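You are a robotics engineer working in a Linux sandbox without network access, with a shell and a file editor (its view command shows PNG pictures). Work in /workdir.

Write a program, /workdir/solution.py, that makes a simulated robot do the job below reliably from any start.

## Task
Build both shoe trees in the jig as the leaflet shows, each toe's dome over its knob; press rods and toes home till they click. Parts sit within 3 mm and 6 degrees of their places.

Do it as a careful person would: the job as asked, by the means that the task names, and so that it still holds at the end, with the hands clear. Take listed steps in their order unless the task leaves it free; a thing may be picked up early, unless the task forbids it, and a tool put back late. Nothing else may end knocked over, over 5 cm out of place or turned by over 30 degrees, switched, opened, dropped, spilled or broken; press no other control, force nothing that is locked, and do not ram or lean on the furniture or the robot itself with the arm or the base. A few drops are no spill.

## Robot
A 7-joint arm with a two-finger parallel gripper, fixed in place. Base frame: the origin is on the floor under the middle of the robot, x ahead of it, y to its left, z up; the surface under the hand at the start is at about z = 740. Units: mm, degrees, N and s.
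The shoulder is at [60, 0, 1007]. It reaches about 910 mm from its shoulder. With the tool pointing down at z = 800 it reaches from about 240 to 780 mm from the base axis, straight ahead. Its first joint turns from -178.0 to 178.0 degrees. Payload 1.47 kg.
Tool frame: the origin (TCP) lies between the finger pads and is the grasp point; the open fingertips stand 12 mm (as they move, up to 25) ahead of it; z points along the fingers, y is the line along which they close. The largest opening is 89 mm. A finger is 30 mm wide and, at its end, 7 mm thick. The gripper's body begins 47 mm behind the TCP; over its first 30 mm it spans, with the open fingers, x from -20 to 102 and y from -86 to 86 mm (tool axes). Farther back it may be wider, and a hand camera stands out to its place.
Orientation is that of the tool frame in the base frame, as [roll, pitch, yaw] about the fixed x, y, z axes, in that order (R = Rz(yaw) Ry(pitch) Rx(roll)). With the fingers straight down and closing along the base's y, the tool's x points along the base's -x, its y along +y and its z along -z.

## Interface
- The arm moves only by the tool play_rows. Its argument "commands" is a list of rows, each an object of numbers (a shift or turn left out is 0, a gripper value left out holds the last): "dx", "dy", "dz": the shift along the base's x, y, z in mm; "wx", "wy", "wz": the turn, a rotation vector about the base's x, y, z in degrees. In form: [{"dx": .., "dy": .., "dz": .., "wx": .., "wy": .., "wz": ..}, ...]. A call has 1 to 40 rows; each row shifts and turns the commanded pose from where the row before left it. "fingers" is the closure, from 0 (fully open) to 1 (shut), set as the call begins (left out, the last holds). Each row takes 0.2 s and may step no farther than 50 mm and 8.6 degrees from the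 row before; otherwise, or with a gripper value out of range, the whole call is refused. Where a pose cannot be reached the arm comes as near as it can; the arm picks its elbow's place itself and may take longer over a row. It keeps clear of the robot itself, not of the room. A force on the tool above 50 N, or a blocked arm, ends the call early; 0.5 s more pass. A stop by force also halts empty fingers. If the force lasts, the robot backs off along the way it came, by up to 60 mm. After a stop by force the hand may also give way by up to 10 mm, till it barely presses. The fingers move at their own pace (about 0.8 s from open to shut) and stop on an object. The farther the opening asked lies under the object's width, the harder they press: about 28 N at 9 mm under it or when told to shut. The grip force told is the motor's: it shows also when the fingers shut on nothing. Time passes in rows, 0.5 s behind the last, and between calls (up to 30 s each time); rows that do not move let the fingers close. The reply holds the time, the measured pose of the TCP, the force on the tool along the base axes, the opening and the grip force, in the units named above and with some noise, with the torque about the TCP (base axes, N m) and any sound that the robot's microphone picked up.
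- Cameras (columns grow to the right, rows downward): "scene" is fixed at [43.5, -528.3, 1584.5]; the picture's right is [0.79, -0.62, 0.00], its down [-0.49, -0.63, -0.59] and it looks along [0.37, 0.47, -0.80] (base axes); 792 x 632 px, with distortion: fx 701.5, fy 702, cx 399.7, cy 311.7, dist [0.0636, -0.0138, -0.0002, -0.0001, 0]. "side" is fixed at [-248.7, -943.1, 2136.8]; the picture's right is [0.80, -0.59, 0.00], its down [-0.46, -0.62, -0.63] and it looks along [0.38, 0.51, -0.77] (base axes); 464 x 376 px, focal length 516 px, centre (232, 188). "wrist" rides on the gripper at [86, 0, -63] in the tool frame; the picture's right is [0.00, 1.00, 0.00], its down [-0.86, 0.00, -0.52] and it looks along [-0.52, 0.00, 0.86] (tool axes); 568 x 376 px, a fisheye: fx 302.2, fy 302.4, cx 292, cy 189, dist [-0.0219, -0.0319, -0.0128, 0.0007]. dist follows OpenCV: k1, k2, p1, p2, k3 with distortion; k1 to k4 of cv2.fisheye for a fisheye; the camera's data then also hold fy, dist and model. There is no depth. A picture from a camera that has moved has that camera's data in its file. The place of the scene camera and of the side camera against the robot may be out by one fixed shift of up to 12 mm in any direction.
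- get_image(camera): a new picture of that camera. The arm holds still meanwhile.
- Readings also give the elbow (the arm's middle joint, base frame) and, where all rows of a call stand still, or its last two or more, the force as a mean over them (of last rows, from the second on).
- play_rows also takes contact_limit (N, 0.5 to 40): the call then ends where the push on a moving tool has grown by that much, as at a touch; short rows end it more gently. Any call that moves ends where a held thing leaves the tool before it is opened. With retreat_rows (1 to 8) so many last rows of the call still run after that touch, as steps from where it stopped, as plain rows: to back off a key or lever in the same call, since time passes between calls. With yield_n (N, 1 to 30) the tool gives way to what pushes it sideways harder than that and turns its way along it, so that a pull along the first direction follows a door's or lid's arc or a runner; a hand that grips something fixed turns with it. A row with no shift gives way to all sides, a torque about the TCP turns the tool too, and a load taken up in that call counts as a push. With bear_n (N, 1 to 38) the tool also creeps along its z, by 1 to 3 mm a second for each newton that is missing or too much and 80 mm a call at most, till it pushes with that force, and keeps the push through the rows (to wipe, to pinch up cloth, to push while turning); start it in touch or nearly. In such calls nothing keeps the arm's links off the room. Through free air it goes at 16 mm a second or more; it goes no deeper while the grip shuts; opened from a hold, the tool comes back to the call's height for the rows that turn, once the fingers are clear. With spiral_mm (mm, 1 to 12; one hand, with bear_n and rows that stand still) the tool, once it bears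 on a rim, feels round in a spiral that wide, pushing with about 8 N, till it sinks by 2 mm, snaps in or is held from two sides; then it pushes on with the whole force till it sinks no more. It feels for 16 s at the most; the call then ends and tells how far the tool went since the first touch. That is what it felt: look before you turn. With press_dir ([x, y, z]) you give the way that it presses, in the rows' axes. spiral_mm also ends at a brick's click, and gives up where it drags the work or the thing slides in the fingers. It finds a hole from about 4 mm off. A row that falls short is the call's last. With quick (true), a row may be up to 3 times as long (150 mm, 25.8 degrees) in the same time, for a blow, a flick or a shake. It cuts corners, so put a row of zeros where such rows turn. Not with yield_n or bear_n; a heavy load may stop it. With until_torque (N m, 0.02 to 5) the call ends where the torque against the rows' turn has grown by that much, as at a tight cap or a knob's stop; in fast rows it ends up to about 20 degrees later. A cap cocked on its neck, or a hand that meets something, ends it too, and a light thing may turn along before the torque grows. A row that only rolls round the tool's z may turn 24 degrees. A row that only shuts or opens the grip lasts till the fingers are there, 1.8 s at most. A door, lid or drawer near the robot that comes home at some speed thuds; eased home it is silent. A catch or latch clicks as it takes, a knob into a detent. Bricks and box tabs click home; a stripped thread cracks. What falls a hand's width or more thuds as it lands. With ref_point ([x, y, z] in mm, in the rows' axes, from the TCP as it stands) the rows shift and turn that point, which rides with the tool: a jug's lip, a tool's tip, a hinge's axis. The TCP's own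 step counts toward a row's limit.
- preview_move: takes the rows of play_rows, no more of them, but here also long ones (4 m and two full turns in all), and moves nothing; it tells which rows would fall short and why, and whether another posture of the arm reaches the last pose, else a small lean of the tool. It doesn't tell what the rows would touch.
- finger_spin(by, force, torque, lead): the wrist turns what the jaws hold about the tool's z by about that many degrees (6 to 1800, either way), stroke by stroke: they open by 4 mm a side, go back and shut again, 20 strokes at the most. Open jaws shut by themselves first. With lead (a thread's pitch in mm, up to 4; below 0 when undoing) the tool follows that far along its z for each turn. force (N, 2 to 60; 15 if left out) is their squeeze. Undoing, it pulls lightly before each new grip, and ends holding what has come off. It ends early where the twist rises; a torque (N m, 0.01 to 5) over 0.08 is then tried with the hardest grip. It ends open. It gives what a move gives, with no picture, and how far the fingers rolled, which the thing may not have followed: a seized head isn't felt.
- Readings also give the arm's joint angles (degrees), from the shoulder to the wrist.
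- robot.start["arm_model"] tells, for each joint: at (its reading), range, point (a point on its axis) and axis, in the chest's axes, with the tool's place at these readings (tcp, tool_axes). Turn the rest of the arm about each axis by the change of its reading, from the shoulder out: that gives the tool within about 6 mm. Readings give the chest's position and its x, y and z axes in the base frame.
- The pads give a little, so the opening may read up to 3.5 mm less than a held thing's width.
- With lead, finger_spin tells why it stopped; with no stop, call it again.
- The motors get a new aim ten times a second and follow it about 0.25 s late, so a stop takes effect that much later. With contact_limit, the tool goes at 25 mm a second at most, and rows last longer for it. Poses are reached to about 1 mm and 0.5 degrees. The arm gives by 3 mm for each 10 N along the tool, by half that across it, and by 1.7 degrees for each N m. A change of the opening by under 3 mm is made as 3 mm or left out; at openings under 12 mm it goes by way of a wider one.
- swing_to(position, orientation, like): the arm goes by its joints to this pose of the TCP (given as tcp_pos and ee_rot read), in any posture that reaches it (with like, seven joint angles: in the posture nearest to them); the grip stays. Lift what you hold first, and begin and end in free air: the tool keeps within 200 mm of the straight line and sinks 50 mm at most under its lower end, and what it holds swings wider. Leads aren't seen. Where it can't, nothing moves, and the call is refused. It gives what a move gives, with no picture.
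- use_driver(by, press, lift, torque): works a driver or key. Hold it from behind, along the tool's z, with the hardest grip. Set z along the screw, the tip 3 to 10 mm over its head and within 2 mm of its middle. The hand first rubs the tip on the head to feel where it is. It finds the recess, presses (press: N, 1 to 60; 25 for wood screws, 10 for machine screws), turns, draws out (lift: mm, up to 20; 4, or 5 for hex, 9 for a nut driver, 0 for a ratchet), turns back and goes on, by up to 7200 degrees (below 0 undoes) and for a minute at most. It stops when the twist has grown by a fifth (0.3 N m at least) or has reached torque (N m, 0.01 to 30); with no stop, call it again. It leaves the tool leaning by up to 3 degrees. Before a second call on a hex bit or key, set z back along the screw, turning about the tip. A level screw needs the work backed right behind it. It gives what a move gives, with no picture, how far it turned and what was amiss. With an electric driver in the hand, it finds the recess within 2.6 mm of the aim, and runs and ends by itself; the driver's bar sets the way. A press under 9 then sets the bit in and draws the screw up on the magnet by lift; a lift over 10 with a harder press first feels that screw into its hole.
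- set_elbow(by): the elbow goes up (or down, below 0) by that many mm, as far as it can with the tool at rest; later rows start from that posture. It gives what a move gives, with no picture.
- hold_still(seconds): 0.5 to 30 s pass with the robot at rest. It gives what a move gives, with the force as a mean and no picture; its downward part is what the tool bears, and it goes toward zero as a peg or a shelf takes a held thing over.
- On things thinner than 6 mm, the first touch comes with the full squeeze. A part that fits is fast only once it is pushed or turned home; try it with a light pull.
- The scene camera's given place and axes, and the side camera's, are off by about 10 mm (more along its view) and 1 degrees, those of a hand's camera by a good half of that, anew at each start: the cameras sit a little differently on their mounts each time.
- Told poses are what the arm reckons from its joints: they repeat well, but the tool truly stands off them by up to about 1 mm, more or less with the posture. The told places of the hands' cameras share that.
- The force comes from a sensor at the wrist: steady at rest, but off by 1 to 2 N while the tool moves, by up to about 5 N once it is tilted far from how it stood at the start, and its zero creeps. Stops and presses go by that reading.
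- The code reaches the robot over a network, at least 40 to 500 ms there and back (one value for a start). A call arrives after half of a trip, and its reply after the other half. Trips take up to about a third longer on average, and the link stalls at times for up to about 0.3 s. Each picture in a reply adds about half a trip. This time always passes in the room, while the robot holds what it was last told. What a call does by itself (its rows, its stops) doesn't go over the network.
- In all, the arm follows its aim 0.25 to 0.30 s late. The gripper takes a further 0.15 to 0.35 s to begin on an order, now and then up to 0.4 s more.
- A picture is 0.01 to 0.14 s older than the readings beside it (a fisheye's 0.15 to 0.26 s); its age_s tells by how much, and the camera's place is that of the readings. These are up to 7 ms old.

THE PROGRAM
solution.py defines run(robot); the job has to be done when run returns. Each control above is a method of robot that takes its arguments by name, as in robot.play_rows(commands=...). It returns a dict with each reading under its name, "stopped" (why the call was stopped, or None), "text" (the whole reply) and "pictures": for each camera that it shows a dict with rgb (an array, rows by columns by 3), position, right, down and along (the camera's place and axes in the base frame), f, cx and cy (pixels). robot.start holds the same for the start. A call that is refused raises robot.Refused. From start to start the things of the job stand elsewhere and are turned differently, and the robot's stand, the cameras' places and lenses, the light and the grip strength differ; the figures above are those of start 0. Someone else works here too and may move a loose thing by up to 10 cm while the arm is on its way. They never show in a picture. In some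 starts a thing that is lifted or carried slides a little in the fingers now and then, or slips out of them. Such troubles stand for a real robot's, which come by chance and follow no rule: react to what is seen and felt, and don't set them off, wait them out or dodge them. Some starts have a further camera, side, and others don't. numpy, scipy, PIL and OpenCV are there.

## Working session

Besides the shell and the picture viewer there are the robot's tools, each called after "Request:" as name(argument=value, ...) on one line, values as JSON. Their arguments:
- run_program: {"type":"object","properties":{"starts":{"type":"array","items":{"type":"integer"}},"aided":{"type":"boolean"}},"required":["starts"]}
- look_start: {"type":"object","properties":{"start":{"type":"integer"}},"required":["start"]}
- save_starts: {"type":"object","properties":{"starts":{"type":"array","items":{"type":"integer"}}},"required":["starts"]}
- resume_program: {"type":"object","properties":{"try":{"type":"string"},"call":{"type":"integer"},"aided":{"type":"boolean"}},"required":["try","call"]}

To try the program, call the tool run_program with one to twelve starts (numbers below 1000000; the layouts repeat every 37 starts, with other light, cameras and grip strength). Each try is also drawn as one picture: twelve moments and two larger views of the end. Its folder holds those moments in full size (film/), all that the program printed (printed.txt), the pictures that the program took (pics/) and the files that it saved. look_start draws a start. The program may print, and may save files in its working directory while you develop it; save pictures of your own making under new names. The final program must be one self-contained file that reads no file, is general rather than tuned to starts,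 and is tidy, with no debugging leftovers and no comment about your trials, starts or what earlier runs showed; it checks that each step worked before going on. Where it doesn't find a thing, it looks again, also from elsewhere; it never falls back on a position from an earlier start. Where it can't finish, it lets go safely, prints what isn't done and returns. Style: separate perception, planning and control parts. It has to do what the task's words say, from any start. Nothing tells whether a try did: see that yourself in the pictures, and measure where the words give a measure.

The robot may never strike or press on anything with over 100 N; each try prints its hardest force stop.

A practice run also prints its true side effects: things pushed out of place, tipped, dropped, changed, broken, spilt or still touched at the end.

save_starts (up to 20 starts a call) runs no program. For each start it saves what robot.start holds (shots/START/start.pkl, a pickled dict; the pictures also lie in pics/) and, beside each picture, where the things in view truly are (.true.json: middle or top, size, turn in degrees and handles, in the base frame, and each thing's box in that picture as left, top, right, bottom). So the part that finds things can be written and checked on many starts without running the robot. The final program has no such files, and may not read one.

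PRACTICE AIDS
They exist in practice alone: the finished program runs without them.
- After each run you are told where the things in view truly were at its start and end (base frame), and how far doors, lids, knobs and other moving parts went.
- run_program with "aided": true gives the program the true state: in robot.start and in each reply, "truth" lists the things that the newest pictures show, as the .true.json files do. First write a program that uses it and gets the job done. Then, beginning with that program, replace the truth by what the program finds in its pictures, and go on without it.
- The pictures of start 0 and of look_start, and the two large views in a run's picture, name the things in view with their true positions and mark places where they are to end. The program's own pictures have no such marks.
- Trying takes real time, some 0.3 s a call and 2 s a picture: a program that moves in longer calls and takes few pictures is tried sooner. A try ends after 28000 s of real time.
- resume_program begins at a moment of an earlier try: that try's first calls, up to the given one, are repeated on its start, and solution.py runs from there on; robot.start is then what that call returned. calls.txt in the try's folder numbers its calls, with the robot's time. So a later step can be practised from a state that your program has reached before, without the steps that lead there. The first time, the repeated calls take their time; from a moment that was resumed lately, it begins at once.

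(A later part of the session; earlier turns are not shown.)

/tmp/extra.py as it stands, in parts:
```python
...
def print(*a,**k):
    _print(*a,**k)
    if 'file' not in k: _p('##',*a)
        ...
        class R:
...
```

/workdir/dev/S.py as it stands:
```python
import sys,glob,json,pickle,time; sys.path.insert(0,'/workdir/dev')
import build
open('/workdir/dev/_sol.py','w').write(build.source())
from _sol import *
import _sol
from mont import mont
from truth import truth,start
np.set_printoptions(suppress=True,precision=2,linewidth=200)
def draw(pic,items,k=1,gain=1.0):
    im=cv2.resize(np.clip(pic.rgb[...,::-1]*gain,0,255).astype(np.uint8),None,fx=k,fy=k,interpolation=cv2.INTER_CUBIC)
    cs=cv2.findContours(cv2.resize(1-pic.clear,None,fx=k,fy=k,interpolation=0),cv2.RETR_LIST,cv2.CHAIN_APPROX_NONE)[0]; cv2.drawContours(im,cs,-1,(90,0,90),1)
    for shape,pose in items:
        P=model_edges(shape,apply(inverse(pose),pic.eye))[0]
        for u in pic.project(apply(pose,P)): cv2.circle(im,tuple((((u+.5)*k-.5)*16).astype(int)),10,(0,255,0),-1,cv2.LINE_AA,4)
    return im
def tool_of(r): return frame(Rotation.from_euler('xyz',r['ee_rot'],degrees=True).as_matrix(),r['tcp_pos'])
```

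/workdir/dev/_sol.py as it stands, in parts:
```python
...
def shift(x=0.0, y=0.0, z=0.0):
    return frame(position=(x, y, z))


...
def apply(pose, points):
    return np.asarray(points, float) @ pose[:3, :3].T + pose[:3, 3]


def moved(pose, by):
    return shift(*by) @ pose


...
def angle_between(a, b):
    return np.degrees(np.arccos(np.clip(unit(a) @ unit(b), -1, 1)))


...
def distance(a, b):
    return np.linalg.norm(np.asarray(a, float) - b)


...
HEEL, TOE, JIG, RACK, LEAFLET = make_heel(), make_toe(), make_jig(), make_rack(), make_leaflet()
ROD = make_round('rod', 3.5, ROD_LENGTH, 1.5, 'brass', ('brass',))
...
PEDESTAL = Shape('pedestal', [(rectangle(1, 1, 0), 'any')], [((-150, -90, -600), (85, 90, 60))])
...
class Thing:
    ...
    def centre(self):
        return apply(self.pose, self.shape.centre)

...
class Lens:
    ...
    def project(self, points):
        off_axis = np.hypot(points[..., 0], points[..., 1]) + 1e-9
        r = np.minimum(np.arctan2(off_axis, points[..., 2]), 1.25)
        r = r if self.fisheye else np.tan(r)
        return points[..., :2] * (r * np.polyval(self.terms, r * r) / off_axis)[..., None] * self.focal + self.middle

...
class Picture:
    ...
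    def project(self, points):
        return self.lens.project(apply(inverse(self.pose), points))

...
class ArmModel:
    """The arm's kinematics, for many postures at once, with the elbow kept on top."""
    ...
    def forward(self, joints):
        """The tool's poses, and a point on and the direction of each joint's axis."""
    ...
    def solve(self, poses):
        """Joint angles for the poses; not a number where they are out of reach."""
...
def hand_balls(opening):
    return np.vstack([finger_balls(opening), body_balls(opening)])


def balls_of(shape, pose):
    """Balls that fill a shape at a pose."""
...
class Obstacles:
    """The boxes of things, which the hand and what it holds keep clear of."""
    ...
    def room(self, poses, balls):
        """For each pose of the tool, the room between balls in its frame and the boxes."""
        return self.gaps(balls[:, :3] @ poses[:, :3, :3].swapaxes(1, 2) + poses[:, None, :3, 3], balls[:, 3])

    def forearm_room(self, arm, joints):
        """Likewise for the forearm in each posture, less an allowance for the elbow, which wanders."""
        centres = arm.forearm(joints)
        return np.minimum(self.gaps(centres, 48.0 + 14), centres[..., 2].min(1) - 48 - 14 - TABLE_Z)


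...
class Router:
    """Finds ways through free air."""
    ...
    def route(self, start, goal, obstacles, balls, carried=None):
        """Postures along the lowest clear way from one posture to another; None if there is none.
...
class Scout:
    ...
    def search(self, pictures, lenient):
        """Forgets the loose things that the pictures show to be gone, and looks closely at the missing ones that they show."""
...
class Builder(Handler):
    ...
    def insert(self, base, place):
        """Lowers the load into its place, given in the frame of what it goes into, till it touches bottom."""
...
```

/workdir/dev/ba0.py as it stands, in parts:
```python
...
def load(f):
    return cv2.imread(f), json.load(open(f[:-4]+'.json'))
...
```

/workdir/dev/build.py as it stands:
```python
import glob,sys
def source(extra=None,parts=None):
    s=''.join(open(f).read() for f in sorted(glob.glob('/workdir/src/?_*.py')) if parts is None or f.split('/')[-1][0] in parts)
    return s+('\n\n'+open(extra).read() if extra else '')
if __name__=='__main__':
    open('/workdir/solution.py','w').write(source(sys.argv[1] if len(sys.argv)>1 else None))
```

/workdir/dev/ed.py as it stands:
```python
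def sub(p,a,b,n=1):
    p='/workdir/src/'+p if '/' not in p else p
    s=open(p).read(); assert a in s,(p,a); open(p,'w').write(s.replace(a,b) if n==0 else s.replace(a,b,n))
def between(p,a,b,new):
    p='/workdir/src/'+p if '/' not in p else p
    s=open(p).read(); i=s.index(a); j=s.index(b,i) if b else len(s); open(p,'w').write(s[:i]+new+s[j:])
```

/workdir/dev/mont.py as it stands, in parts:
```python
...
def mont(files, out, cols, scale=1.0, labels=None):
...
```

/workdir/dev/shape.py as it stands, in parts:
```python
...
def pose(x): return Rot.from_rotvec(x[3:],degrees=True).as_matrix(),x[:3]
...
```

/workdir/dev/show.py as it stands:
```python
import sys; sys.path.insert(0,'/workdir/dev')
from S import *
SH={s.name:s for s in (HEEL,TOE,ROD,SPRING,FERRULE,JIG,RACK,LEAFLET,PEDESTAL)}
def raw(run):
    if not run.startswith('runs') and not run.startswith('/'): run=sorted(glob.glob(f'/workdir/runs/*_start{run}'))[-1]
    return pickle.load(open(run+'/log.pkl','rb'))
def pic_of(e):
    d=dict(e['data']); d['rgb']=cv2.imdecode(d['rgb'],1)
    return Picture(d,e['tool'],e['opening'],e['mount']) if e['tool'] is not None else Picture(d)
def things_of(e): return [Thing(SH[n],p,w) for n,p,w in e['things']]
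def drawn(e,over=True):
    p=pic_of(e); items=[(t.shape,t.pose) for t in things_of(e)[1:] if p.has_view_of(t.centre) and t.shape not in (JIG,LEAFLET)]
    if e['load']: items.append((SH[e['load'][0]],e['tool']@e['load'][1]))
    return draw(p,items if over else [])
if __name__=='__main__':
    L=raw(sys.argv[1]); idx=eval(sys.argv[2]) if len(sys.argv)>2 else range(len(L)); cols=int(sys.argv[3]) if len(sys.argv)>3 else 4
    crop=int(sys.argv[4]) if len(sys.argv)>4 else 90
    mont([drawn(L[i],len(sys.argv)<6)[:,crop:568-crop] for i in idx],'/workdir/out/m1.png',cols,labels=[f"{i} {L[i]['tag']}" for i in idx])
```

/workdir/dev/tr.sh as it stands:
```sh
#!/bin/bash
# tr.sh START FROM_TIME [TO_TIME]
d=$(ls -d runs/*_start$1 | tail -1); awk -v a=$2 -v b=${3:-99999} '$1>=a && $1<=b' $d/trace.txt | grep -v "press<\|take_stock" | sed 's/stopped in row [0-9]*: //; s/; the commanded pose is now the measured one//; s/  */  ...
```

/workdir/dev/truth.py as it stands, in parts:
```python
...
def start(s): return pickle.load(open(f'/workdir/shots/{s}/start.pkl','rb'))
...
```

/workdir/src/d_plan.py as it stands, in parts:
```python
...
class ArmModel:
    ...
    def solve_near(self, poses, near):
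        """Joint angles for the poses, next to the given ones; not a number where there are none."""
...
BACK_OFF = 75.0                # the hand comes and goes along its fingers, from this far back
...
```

View /workdir/out/m1.png

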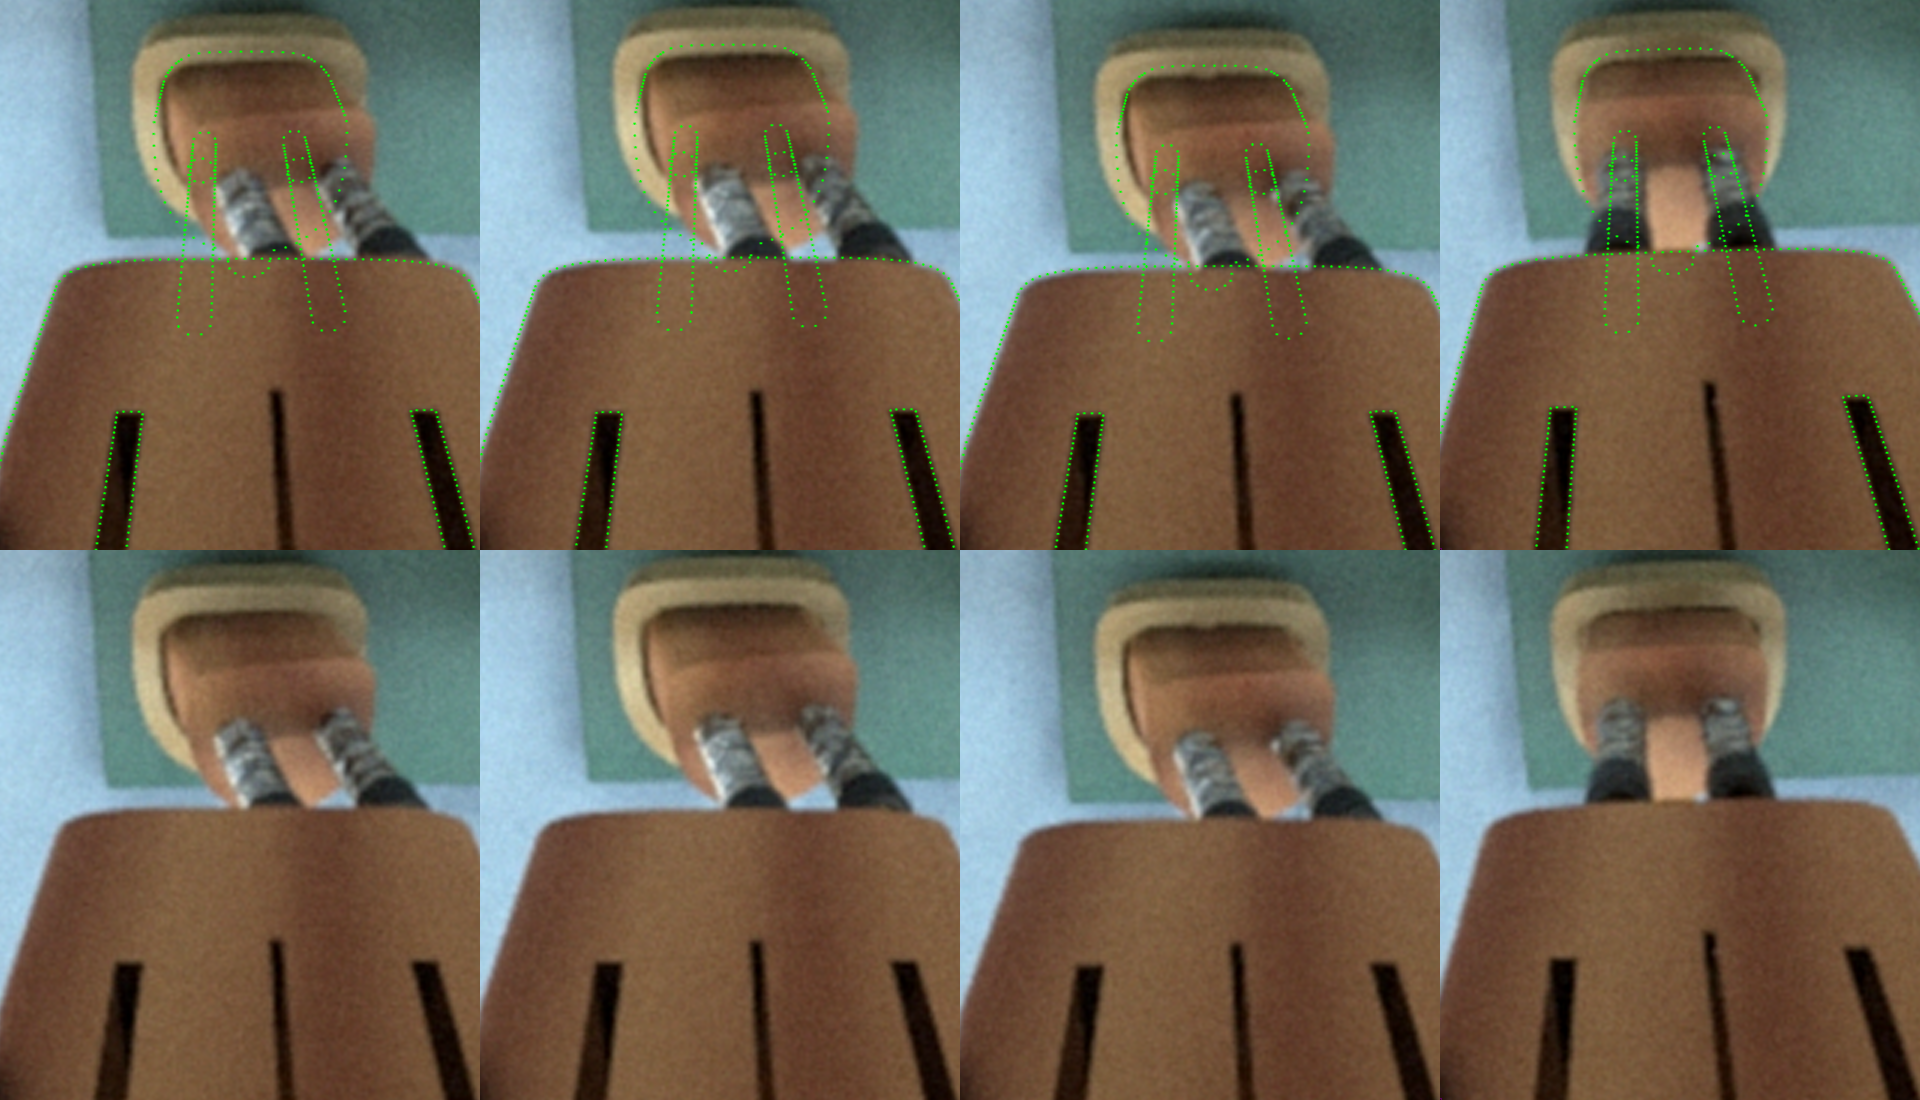

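```bash
cd /workdir && cat > /tmp/t3.py <<'E'
import sys; sys.path.insert(0,'/workdir/dev')
from show import *
L=raw('72'); ims=[]; lab=[]
for i in list(range(84,105))+list(range(119,128)):
    e=L[i]; p=pic_of(e); h=[t for t in things_of(e) if t.shape is HEEL][1]; c=p.project(h.pose[:3,3]+(0,0,20)).round().astype(int)
    if not (20<c[0]<548 and 20<c[1]<356): continue
    items=[(t.shape,t.pose) for t in things_of(e)[1:] if t.shape in (ROD,HEEL) and distance(t.centre[:2],h.centre[:2])<30]
    a=cv2.copyMakeBorder(draw(p,items,2,1.5),140,140,140,140,0); ims.append(a[2*c[1]:2*c[1]+280,2*c[0]:2*c[0]+280]); lab.append(f"{i} {e['t']:.0f} {e['tag'][:14]}")
mont(ims,'out/m1.png',6,labels=lab)
E
python3 /tmp/t3.py; W=170 dev/tr.sh 72 651 772 | grep -v explain
```

```text
651 feel<insert [397. 382.3 896.9] F [-0.1 -0.4 0.7] w 15.8 TOUCH 
651 inserted [ 0.1 -0.5 -0.5] w 15.8 tilt 0.2
654 #87 confirm<is_seen ferrule [ 0.2 0.2 -0.4 0. -0. 0. -0.2] 0.97 29
654 approach toe [211.2 662.2 754.3] cost 6.5 final False w 77 z [ 0.3 0.5 -0.8]
670 #88 confirm<approach toe [-0.1 0.4 0.6 -0.3 -0.1 0. -0. ] 0.98 326
677 #89 confirm<take toe [-0.6 -0.1 0.1 0.2 -0. 0.2 0.1] 0.93 235
679 set_opening<grip [214.6 664.2 771.2] F [-0.1 -0.7 0.1] w 76.3 
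681 #90 inspect<take toe [-0. 0.7 0.5 -0.1 -0.6 -0.3 -0. ] 0.82 213
681 #90 inspect<take toe [ 0.4 0.9 0.1 0. -0.4 -0.2 -0. ] 0.91 217
681 put_down [162.2 673.5 740. ] [ 0. -0. 1.] z [-0.8 0.5 -0.3]
689 #91 inspect<put_down toe [ 0. 0. 0.2 -0. -0.3 0.2 -0.1] 0.93 216
689 #91 inspect<put_down toe [ 0. 0. 0.2 -0. -0.3 0.2 -0.1] 0.93 217
694 feel<put_down [173.1 667.9 795.4] F [ 0.2 -0.9 0.7] w 76.3 TOUCH 
698 approach toe [160.3 676.1 803. ] cost 0.0 final True w 74 z [-0. 0. -1.]
714 #92 confirm<approach toe [-0.2 -0.7 -0.1 0. -0. -0.2 -0.1] 0.99 297
720 #93 confirm<take toe [-0.1 -0.4 -0. 0.2 0.2 0.1 0.1] 0.99 361
723 set_opening<grip [169.2 669.8 822.3] F [ 0. -0.8 0.4] w 71.6 
725 #94 inspect<take toe [ 0.3 0.8 -0.1 -0.1 -0.4 0. 0.2] 0.99 301
725 #94 inspect<take toe [ 0.3 0.8 -0.1 -0.1 -0.4 0. 0.2] 0.99 301
731 #95 inspect<insert toe [ 0.3 0.5 4.3 3.6 -0.6 -2.1 0.1] 0.91 306
731 #95 inspect<insert toe [ 0.2 0.6 4.6 3.6 -0.4 -2.3 0.1] 0.95 307
741 feel<insert [517.6 271.9 971. ] F [-0.1 -0.4 0.7] w 70.6 TOUCH 
741 inserted [-0.7 -0.3 1.2] w 70.6 tilt 0.2
753 #96 confirm<is_seen toe [-0.1 -0.6 -0.3 0.1 -0.2 0.3 -0.2] 0.95 292
753 approach toe [339.5 536.7 755.1] cost 5.7 final False w 77 z [ 0.3 -0.5 -0.8]
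763 #97 confirm<approach toe [ 2. -3.9 -0.2 -0. -0. -2. -0.1] 0.97 317
770 #98 confirm<take toe [ 0.3 0.4 0.1 0.2 0. 0.2 -0. ] 0.82 235
772 set_opening<grip [341.2 529.3 770.8] F [-0.2 -0.1 0.2] w 76.3 
```

View /workdir/out/m1.png

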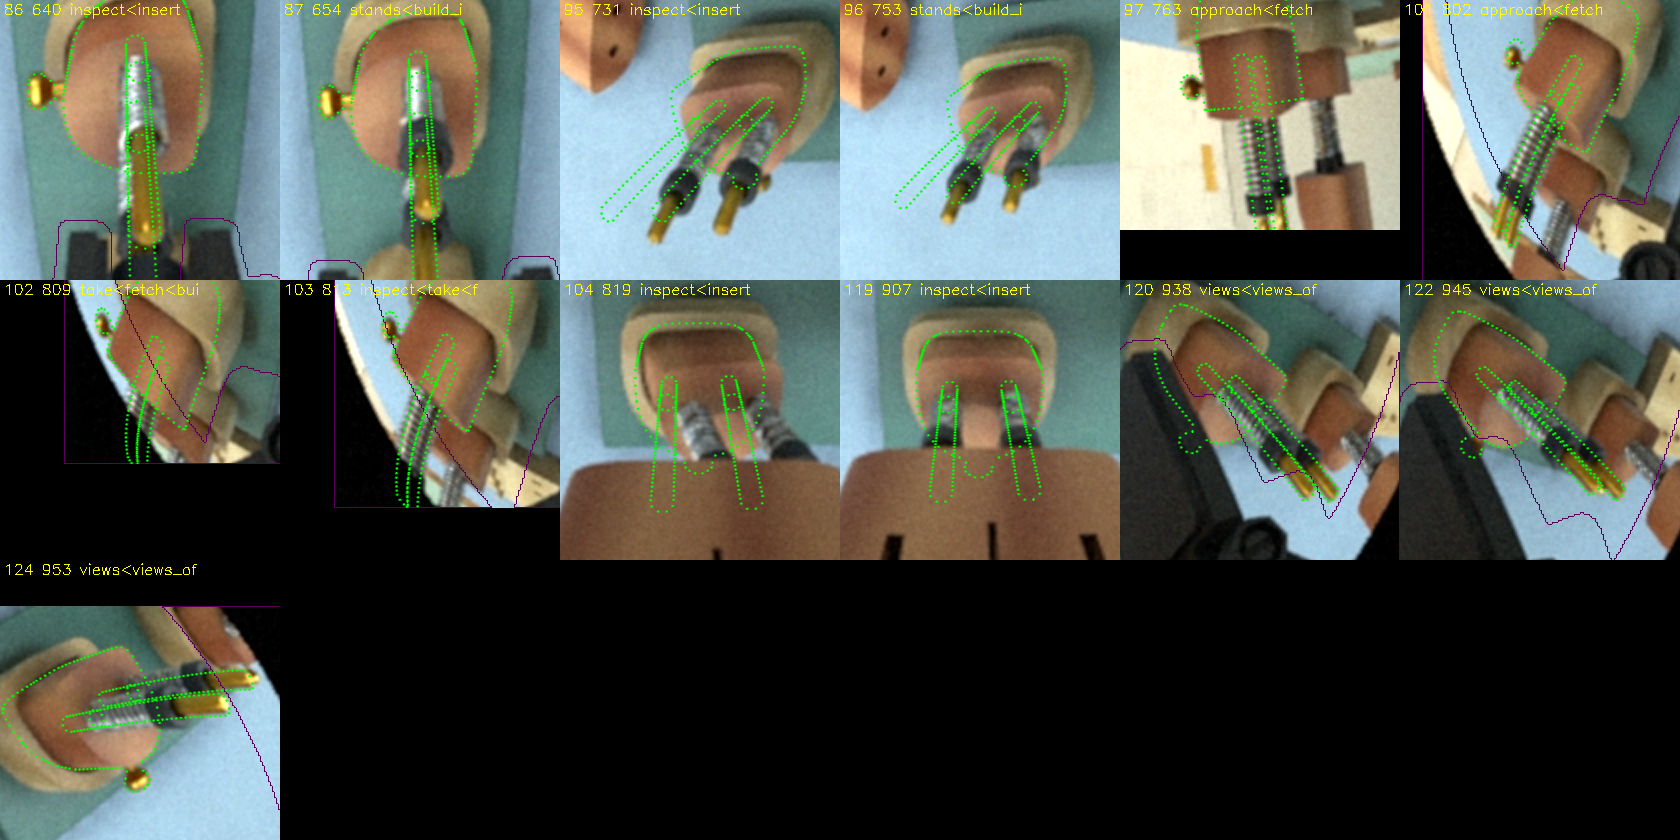

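```bash
cd /workdir && ls runs/026_start72; awk '{print}' runs/026_start72/calls.txt | sed -n '375,385p' | cut -c1-300
```

```text
calls.txt
film
film.png
log.pkl
pics
printed.txt
solution.py
trace.txt
375 731.2 s play_rows
376 731.3 s get_image
377 732.6 s play_rows
378 736.9 s play_rows
379 738.6 s play_rows
380 741.1 s play_rows
381 742.0 s play_rows
382 742.8 s play_rows
383 743.7 s play_rows
384 744.6 s play_rows
385 745.4 s play_rows
```

```bash
cd /workdir && cat > /tmp/t4.py <<'E'
import sys; sys.path.insert(0,'/workdir/dev')
from show import *
st=pickle.load(open(sorted(glob.glob('/workdir/shots/*/start.pkl'))[0],'rb'))
print(st['chest position'])
arm=ArmModel(st); R=Router(arm)
L=raw('72')
for a,b in ((94,95),(87,88),(90,91),(91,92)):
    e,f=L[a],L[b]; things=things_of(f); things[0]=Thing(PEDESTAL,shift(*arm.shoulder)); ob=Obstacles(things)
    balls=hand_balls(f['opening']); carried=None
    if e['load'] and f['load']: balls=np.vstack([balls,balls_of(TOE,e['load'][1])]); carried=apply(e['load'][1],TOE.centre)
    s=e['tool'] if not(e['load'] and not f['load']) else moved(e['tool'],-30*Z)@shift(z=-75)
    j0,j1=arm.solve(np.array([s,f['tool']])); way=R.route(j0,j1,ob,balls,carried); P=arm.forward(way)[0]
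    rods=Obstacles([t for t in things if t.shape is ROD and t.centre[0]<450])
    print(a,b,j0.round(),j1.round(),len(way))
    r,fr=rods.room(P,balls),rods.forearm_room(arm,way)
    for k in range(0,len(way),max(1,len(way)//22)): print('  ',P[k,:3,3].round(),P[k,:3,2].round(1),round(r[k]),round(fr[k]))
E
python3 /tmp/t4.py | head -60
```

```text
[-0.1, 0.0, 1007.0]
94 95 [ 81.  50.   0.  63.  -0.  68. 111.] [ 31.  11.   0.  98.  -0.  71. -16.] 102
   [169. 670. 852.] [ 0. -0. -1.] 30 30
   [169. 668. 898.] [ 0. -0. -1.] 30 30
   [168. 663. 943.] [ 0. -0. -1.] 30 30
   [167. 653. 989.] [ 0. -0. -1.] 30 30
   [ 179.  646. 1001.] [ 0. -0. -1.] 30 30
   [ 205.  636. 1003.] [ 0. -0. -1.] 30 30
   [ 230.  626. 1004.] [ 0. -0. -1.] 30 30
   [ 254.  614. 1006.] [ 0. -0. -1.] 30 30
   [ 277.  601. 1007.] [ 0. -0. -1.] 30 30
   [ 300.  587. 1008.] [ 0. -0. -1.] 30 30
   [ 322.  572. 1009.] [ 0. -0. -1.] 30 30
   [ 343.  556. 1010.] [ 0. -0. -1.] 30 30
   [ 363.  539. 1011.] [ 0. -0. -1.] 30 30
   [ 382.  521. 1011.] [ 0. -0. -1.] 30 30
   [ 400.  502. 1012.] [ 0. -0. -1.] 30 30
   [ 416.  483. 1012.] [ 0. -0. -1.] 30 30
   [ 432.  463. 1012.] [ 0. -0. -1.] 30 30
   [ 447.  443. 1012.] [ 0. -0. -1.] 30 30
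   [ 460.  421. 1011.] [ 0. -0. -1.] 30 30
   [ 472.  400. 1011.] [ 0. -0. -1.] 30 30
   [ 483.  378. 1010.] [ 0. -0. -1.] 30 30
   [ 493.  356. 1009.] [ 0. -0. -1.] 30 30
   [ 501.  333. 1008.] [ 0. -0. -1.] 30 30
   [ 509.  311. 1007.] [ 0. -0. -1.] 30 30
   [ 515.  288. 1006.] [ 0. -0. -1.] 30 30
   [ 518.  271. 1004.] [ 0. -0. -1.] 30 30
87 88 [ 49.   7.   0. 107.   0.  66. -86.] [ 77.  29.   0. 111. -57.  12. -97.] 47
   [397. 382. 972.] [-0. -0. -1.] 30 30
   [397. 382. 972.] [-0. -0. -1.] 30 30
   [398. 394. 965.] [ 0. -0. -1.] 30 30
   [398. 408. 959.] [ 0.1 -0.  -1. ] 30 30
   [397. 422. 953.] [ 0.1  0.  -1. ] 30 30
   [395. 437. 948.] [ 0.2  0.  -1. ] 26 30
   [390. 452. 943.] [ 0.2  0.  -1. ] 28 30
   [384. 468. 938.] [ 0.3  0.1 -1. ] 30 30
   [377. 485. 933.] [ 0.3  0.1 -1. ] 30 30
   [367. 502. 929.] [ 0.3  0.1 -0.9] 30 30
   [355. 518. 924.] [ 0.4  0.1 -0.9] 30 30
   [342. 535. 919.] [ 0.4  0.2 -0.9] 30 30
   [326. 551. 914.] [ 0.4  0.2 -0.9] 30 30
   [308. 567. 909.] [ 0.4  0.3 -0.9] 30 30
   [289. 582. 904.] [ 0.4  0.3 -0.9] 30 30
   [267. 595. 898.] [ 0.4  0.4 -0.9] 30 30
   [244. 608. 893.] [ 0.4  0.4 -0.8] 30 30
   [218. 619. 886.] [ 0.3  0.4 -0.8] 30 30
   [192. 628. 880.] [ 0.3  0.5 -0.8] 30 30
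   [192. 628. 875.] [ 0.3  0.5 -0.8] 30 30
   [192. 629. 864.] [ 0.3  0.5 -0.8] 30 30
   [192. 629. 854.] [ 0.3  0.5 -0.8] 30 30
   [192. 628. 843.] [ 0.3  0.5 -0.8] 30 30
   [192. 628. 832.] [ 0.3  0.5 -0.8] 30 30
90 91 [  75.   39.    0.  101.  -53.   13. -101.] [  62.   56.    0.   77.   76.   75. -130.] 92
   [214. 663. 801.] [ 0.3  0.5 -0.8] 30 30
   [213. 664. 802.] [ 0.3  0.4 -0.8] 30 30
   [212. 664. 804.] [ 0.3  0.4 -0.9] 30 30
   [210. 665. 806.] [ 0.3  0.3 -0.9] 30 30
   [209. 665. 808.] [ 0.3  0.3 -0.9] 30 30
   [207. 666. 810.] [ 0.3  0.2 -0.9] 30 30
```

Request:
save_starts(starts=[72])

```text
shots/72: start.pkl, pics/000_scene.true.json, pics/000_wrist.true.json, pics/000_side.true.json
```

```bash
cd /workdir && sed -i "s#sorted(glob.glob('/workdir/shots/\*/start.pkl'))\[0\]#'/workdir/shots/72/start.pkl'#; s/((94,95),(87,88),(90,91),(91,92))/((94,95),)/" /tmp/t4.py && python3 /tmp/t4.py; sed -n '368,377p' runs/026_start72/calls.txt; python3 - <<'E'
import glob,re
for f in sorted(glob.glob('/workdir/runs/0[12][0-9]*/trace.txt')):
    if int(f.split('/')[3][:3])<17: continue
    last=None
    for l in open(f):
        m=re.search(r'#(\d+) (inspect<\w+) (toe|heel) \[(.*)\] ([\d.]+)',l)
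        if m:
            v=[float(x) for x in m[4].split()]
            if abs(v[2])>2.2 and float(m[5])>0.85 and m[1]!=last: last=m[1]; print(f.split('/')[3],m[1],m[2],m[3],v[:6])
E
```

```text
[0.0, -0.2, 1007.1]
94 95 [ 81.  50.   0.  63.  -0.  68. 111.] [ 31.  11.   0.  98.  -0.  71. -16.] 102
   [169. 670. 852.] [ 0. -0. -1.] 30 30
   [169. 668. 898.] [ 0. -0. -1.] 30 30
   [168. 663. 943.] [ 0. -0. -1.] 30 30
   [167. 653. 989.] [ 0. -0. -1.] 30 30
   [ 179.  646. 1001.] [ 0. -0. -1.] 30 30
   [ 205.  636. 1003.] [ 0. -0. -1.] 30 30
   [ 230.  626. 1004.] [ 0. -0. -1.] 30 30
   [ 254.  614. 1006.] [ 0. -0. -1.] 30 30
   [ 277.  601. 1007.] [ 0. -0. -1.] 30 30
   [ 300.  587. 1008.] [ 0. -0. -1.] 30 30
   [ 322.  572. 1009.] [ 0. -0. -1.] 30 30
   [ 343.  556. 1010.] [ 0. -0. -1.] 30 30
   [ 363.  539. 1011.] [ 0. -0. -1.] 30 30
   [ 382.  521. 1011.] [ 0. -0. -1.] 30 30
   [ 400.  502. 1012.] [ 0. -0. -1.] 30 30
   [ 416.  483. 1012.] [ 0. -0. -1.] 30 30
   [ 432.  463. 1012.] [ 0. -0. -1.] 30 30
   [ 447.  443. 1012.] [ 0. -0. -1.] 30 30
   [ 460.  421. 1011.] [ 0. -0. -1.] 30 30
   [ 472.  400. 1011.] [ 0. -0. -1.] 30 30
   [ 483.  378. 1010.] [ 0. -0. -1.] 30 30
   [ 493.  356. 1009.] [ 0. -0. -1.] 30 30
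   [ 501.  333. 1008.] [ 0. -0. -1.] 30 30
   [ 509.  311. 1007.] [ 0. -0. -1.] 30 30
   [ 515.  288. 1006.] [ 0. -0. -1.] 30 30
   [ 518.  271. 1004.] [ 0. -0. -1.] 30 30
368 714.9 s play_rows
369 718.6 s play_rows
370 720.5 s play_rows
371 720.6 s get_image
372 722.9 s play_rows
373 724.8 s play_rows
374 724.9 s get_image
375 731.2 s play_rows
376 731.3 s get_image
377 732.6 s play_rows
020_start46 97 inspect<insert toe [0.7, 0.5, 3.6, 3.4, -0.5, -2.2]
022_start52 152 inspect<take toe [-0.5, -1.1, 15.8, 5.0, -2.9, 0.9]
024_start60 14 inspect<insert heel [4.1, 0.0, 5.2, -0.0, 3.0, -0.3]
026_start71 14 inspect<insert heel [3.2, -0.2, 3.5, 0.1, 1.9, 0.3]
026_start72 95 inspect<insert toe [0.3, 0.5, 4.3, 3.6, -0.6, -2.1]
026_start73 19 inspect<insert heel [2.6, -0.1, 2.8, 0.1, 1.7, -0.1]
```

```bash
cd /workdir && sed -i "s/((94,95),)/((90,91),(91,92))/; s#len(way)//22#len(way)//12#" /tmp/t4.py && python3 /tmp/t4.py; python3 dev/show.py runs/020_start46 "[95,96,97,98]" 4 60; ls runs/026_start72/film; grep -n "swing" runs/026_start72/calls.txt | tail -8
```

```text
[0.0, -0.2, 1007.1]
90 91 [  76.   39.    0.  101.  -53.   13. -101.] [  62.   56.    0.   77.   76.   75. -130.] 92
   [214. 663. 801.] [ 0.3  0.5 -0.8] 30 30
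   [212. 664. 804.] [ 0.3  0.4 -0.9] 30 30
   [209. 665. 807.] [ 0.3  0.3 -0.9] 30 30
   [207. 666. 810.] [ 0.3  0.2 -0.9] 30 30
   [205. 666. 813.] [ 0.2  0.2 -1. ] 30 30
   [202. 667. 816.] [ 0.1  0.1 -1. ] 30 30
   [200. 667. 818.] [-0.1  0.1 -1. ] 30 30
   [197. 667. 820.] [-0.2  0.1 -1. ] 30 30
   [194. 666. 821.] [-0.4  0.1 -0.9] 30 30
   [191. 666. 823.] [-0.5  0.1 -0.9] 30 30
   [187. 666. 823.] [-0.6  0.2 -0.8] 30 30
   [182. 666. 824.] [-0.7  0.3 -0.6] 30 30
   [177. 667. 825.] [-0.8  0.4 -0.5] 30 30
   [173. 667. 826.] [-0.8  0.5 -0.3] 30 30
91 92 [  55.   57.    0.   75.   72.   80. -131.] [ 81.  48.   0.  57.  -0.  74. 111.] 175
   [234. 632. 821.] [-0.8  0.5 -0.3] 30 -19
   [223. 632. 880.] [-0.8  0.4 -0.4] 30 18
   [207. 632. 879.] [-0.8  0.3 -0.5] 30 30
   [194. 632. 879.] [-0.8  0.2 -0.6] 30 30
   [183. 632. 879.] [-0.8  0.2 -0.6] 30 30
   [176. 633. 881.] [-0.7  0.1 -0.7] 30 30
   [171. 635. 885.] [-0.6  0.  -0.8] 30 30
   [168. 638. 890.] [-0.5  0.  -0.9] 30 30
   [167. 643. 898.] [-0.4 -0.  -0.9] 30 30
   [167. 648. 909.] [-0.3 -0.  -0.9] 30 30
   [168. 655. 923.] [-0.2 -0.  -1. ] 30 30
   [169. 664. 940.] [-0.1 -0.  -1. ] 30 30
   [169. 671. 940.] [ 0. -0. -1.] 30 30
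00_0s.png
01_40s.png
02_81s.png
03_114s.png
04_164s.png
05_227s.png
06_322s.png
07_449s.png
08_618s.png
09_731s.png
10_855s.png
11_998s.png
251:251 474.9 s swing_to
271:271 519.7 s swing_to
348:348 666.0 s swing_to
365:365 706.0 s swing_to
393:393 759.1 s swing_to
410:410 794.5 s swing_to
492:492 933.6 s swing_to
495:495 938.8 s swing_to
```

View /workdir/out/m1.png

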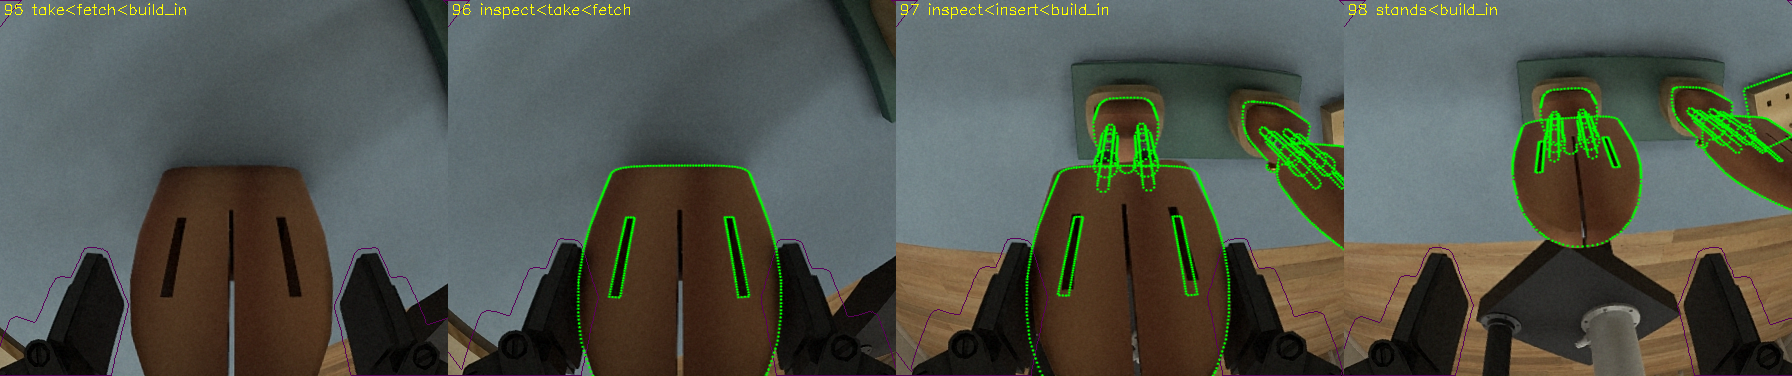

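```bash
cd /workdir && python3 - <<'E'
import sys; sys.path.insert(0,'dev')
from ed import *
between('d_plan.py',"        joints = self.arm.solve(tools[left])\n","        for way in ([tools[left] @ shift(z=-back)",'''        joints = self.arm.solve(tools[left])
        postures = np.array([joints] + [self.arm.solve_near(stations, joints)
                                        for stations in (tools[left] @ shift(z=-BACK_OFF), shift(z=rise) @ tools[left])])
        reached = np.all(np.abs(postures - joints) < 45, axis=(0, 2))
        left, postures = left[reached], postures[:, reached]
        strain = np.max([self.arm.strain(joints) for joints in postures], axis=0)
        room = np.min([self.obstacles.forearm_room(self.arm, joints) for joints in postures], axis=0)
''')
E
cat dev/t_plan.py | head -40; time python3 dev/t_plan.py 100 101 102 103 2>&1 | tail -30
```

```text
# offline chain of plans for toes and heels from the true start states
import sys; sys.path.insert(0,'/workdir/dev')
from show import *
import glob
def chain(s,shape=TOE):
    L=raw(str(s)); st=pickle.load(open(sorted(glob.glob('/workdir/shots/*/start.pkl'))[0],'rb'))
    arm=ArmModel(st); router=Router(arm)
    e=[e for e in L if e['tag'].startswith('approach') and sum(n=='ferrule' and w=='built in' for n,p,w in e['things'])==4][0]
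    T=things_of(e); table=e['table']
    for heel in [t for t in T if t.shape is HEEL]:
        goal=heel.pose@shift(0,0,57); n=0
        while True:
            t0=time.time()
            P=lambda wo=None:Planner(arm,Obstacles([t for t in T if t is not wo]),table,[])
            plans=[(p,t) for t in T if t.shape is TOE and t.where=='loose' and (p:=P(t).transfer(t,30,goal,38.5))]
            if not plans: print(s,'no plan'); return
            tr,th=min(plans,key=lambda p:p[0].cost); T.remove(th); held=inverse(tr.tool)@th.pose
            tool=goal@inverse(held) if tr.final else P().stopover(TOE,held,tr.grip,th.centre,goal,38.5)
            balls=np.vstack([hand_balls(tr.grip.width),balls_of(TOE,held)]); c=apply(held,TOE.centre)
            a,b=arm.solve(np.array([moved(tr.tool,30*Z),moved(tool,(38.5 if tr.final else 30)*Z)]))
            t1=time.time(); way=router.route(a,b,Obstacles(T),balls,c); t2=time.time()
            if way is None: print(s,'no way'); return
            ps=arm.forward(way)[0]; cs=ps[:,:3,:3]@c+ps[:,:3,3]; ed=np.array([inside_by(table,p) for p in cs])
            print(s,'cost %.1f'%tr.cost,'final' if tr.final else 'rest %s'%(tool@held)[2,:3].round(1),'edge %d min %d -> %d'%(ed[0],ed.min(),ed[-1]),'top %d'%(cs[:,2].max()-740),'len %d'%np.linalg.norm(np.diff(cs,axis=0),axis=1).sum(),'cpu %.1f %.1f'%(t1-t0,t2-t1))
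            T.append(Thing(TOE,tool@held,'built in' if tr.final else 'loose')); n+=1
            if tr.final or n>5: break
for s in sys.argv[1:]: chain(s)
Traceback (most recent call last):
  File "/workdir/dev/t_plan.py", line 27, in <module>
    for s in sys.argv[1:]: chain(s)
                           ~~~~~^^^
  File "/workdir/dev/t_plan.py", line 6, in chain
    L=raw(str(s)); st=pickle.load(open(sorted(glob.glob('/workdir/shots/*/start.pkl'))[0],'rb'))
  File "/workdir/dev/show.py", line 5, in raw
    if not run.startswith('runs') and not run.startswith('/'): run=sorted(glob.glob(f'/workdir/runs/*_start{run}'))[-1]
                                                                   ~~~~~~~~~~~~~~~~~~~~~~~~~~~~~~~~~~~~~~~~~~~~~~~~^^^^
IndexError: list index out of range
real	0m0.423s
user	0m0.594s
sys	0m0.029s
```

```bash
cd /workdir && time python3 dev/t_plan.py 67 68 69 70 71 72 2>&1 | tail -30
```

```text
67 cost 8.8 rest [ 0.  -1.  -0.2] edge 294 min 270 -> 270 top 63 len 75 cpu 10.9 0.1
67 cost 4.8 rest [0. 0. 1.] edge 269 min 269 -> 269 top 93 len 46 cpu 10.1 0.1
67 cost 0.0 final edge 270 min 209 -> 209 top 290 len 533 cpu 3.4 0.3
67 cost 13.1 rest [-0.  -1.  -0.2] edge 221 min 194 -> 194 top 90 len 206 cpu 6.1 0.2
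67 cost 4.9 rest [-0. -0.  1.] edge 194 min 193 -> 194 top 93 len 46 cpu 6.7 0.0
67 cost 0.0 final edge 194 min 194 -> 209 top 290 len 388 cpu 0.2 0.3
68 cost 5.6 rest [-0. -0.  1.] edge 232 min 232 -> 243 top 316 len 715 cpu 12.4 1.7
68 cost 0.5 final edge 243 min 205 -> 205 top 290 len 503 cpu 4.0 0.4
68 cost 6.6 rest [-0.  -1.  -0.2] edge 188 min 188 -> 235 top 64 len 85 cpu 7.6 0.1
68 cost 2.6 final edge 235 min 204 -> 204 top 309 len 523 cpu 0.2 0.5
69 cost 5.7 rest [-0. -0.  1.] edge 290 min 290 -> 294 top 116 len 128 cpu 15.8 0.3
69 cost 0.0 final edge 294 min 208 -> 208 top 245 len 447 cpu 6.2 0.3
69 cost 8.9 rest [-0.  -1.  -0.2] edge 265 min 265 -> 294 top 123 len 338 cpu 9.6 0.2
69 cost 2.8 final edge 294 min 208 -> 208 top 309 len 573 cpu 0.2 1.2
70 cost 5.4 rest [-0. -0.  1.] edge 303 min 295 -> 295 top 116 len 168 cpu 12.0 0.2
70 cost 0.0 final edge 295 min 210 -> 210 top 255 len 483 cpu 4.3 0.3
70 cost 9.7 rest [-0.  -1.  -0.2] edge 92 min 92 -> 180 top 63 len 108 cpu 7.7 0.1
70 cost 5.1 rest [ 0. -0.  1.] edge 180 min 180 -> 180 top 245 len 392 cpu 7.6 0.9
70 cost 0.0 final edge 180 min 180 -> 209 top 290 len 386 cpu 0.2 0.3
71 cost 8.8 rest [-0.  -1.  -0.2] edge 278 min 278 -> 312 top 46 len 38 cpu 12.0 0.1
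71 cost 4.9 rest [ 0. -0.  1.] edge 312 min 312 -> 312 top 93 len 46 cpu 12.1 0.1
71 cost 0.0 final edge 312 min 212 -> 212 top 252 len 512 cpu 3.6 0.3
71 cost 11.2 rest [-0.  -1.  -0.2] edge 47 min 47 -> 196 top 123 len 358 cpu 7.0 0.2
71 cost 4.9 rest [0. 0. 1.] edge 195 min 195 -> 196 top 245 len 607 cpu 6.9 1.4
71 cost 0.0 final edge 196 min 195 -> 210 top 290 len 403 cpu 0.2 0.3
72 cost 6.8 rest [-0. -0.  1.] edge 264 min 176 -> 176 top 116 len 169 cpu 11.1 0.1
72 cost 0.0 final edge 176 min 176 -> 210 top 290 len 684 cpu 4.1 0.3
72 cost 5.7 rest [ 0. -0.  1.] edge 279 min 279 -> 311 top 116 len 120 cpu 6.9 0.2
72 cost 0.0 final edge 311 min 209 -> 209 top 256 len 391 cpu 0.2 0.2
real	3m20.258s
user	3m46.155s
sys	0m4.261s
```

```bash
cd /workdir && cat > dev/audit.py <<'E'
# where the program's picture of the table differs from the truth, and what else happened in each run
import sys,re; sys.path.insert(0,'/workdir/dev')
from show import *
NM={'heel block':'heel','toe block':'toe','brass rod':'rod','coil spring':'spring','spring ferrule':'ferrule','rod holder':'rack'}
for run in sys.argv[1:]:
    L=raw(run); out=[]; told=set(); final={}
    for i,e in enumerate(L):
        tr=e['truth']; T=(tr['things'] if isinstance(tr,dict) else tr) or []
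        if i<11: continue
        K=things_of(e)
        for t in T:
            n=NM.get(t['name'])
            if not n or n=='rack': continue
            c=np.array(t['centre'])
            if e['load'] and e['load'][0]==n and distance(apply(e['tool']@e['load'][1],SH[n].centre),c)<25: continue
            if e['tag'].startswith('take') and distance(e['tool'][:3,3],c)<60: continue
            ks=[k for k in K if k.shape.name==n]
            if not ks: continue
            k=min(ks,key=lambda k:distance(k.centre,c)); d=distance(k.centre,c); dt=abs(angle_between(k.pose[:3,2],Z)-t.get('tilt',0)); dt=min(dt,abs(180-dt)) if k.shape.round else dt
            if k.where=='built in': bad=distance(k.centre[:2],c[:2])>(7 if n=='heel' else 4) or dt>2.5 and n!='ferrule' or abs(k.centre[2]-c[2])>5
            else: bad=d>9 or dt>8
            key=(n,tuple((c/8).round()))
            if bad and key not in told: told.add(key); out.append(f"   #{i} t={e['t']:.0f} {n} true {c} tilt {t.get('tilt')} vs {k.where} d={d:.0f} {e['tag'][:22]}")
    tr=open(sorted(glob.glob(f'/workdir/runs/*_start{run}'))[-1]+'/trace.txt').read().splitlines() if not run.startswith('runs') else open(run+'/trace.txt').read().splitlines()
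    n_ins=sum('inspect<insert' in l for l in tr)//2
    odd=[l[:150] for l in tr if '##' in l or 'blocked' in l or 'its limit' in l or 'swing False' in l or ' drag ' in l or 'fell short' in l or 'travel<' in l and 'left the tool' not in l]
    print(run,'insert looks',n_ins,'put_downs',sum(' put_down [' in l for l in tr)); print('\n'.join(out[:8]+['   '+l for l in odd if 'Both' not in l]))
E
python3 dev/build.py dev/log.py
```

```text
(no output)
```

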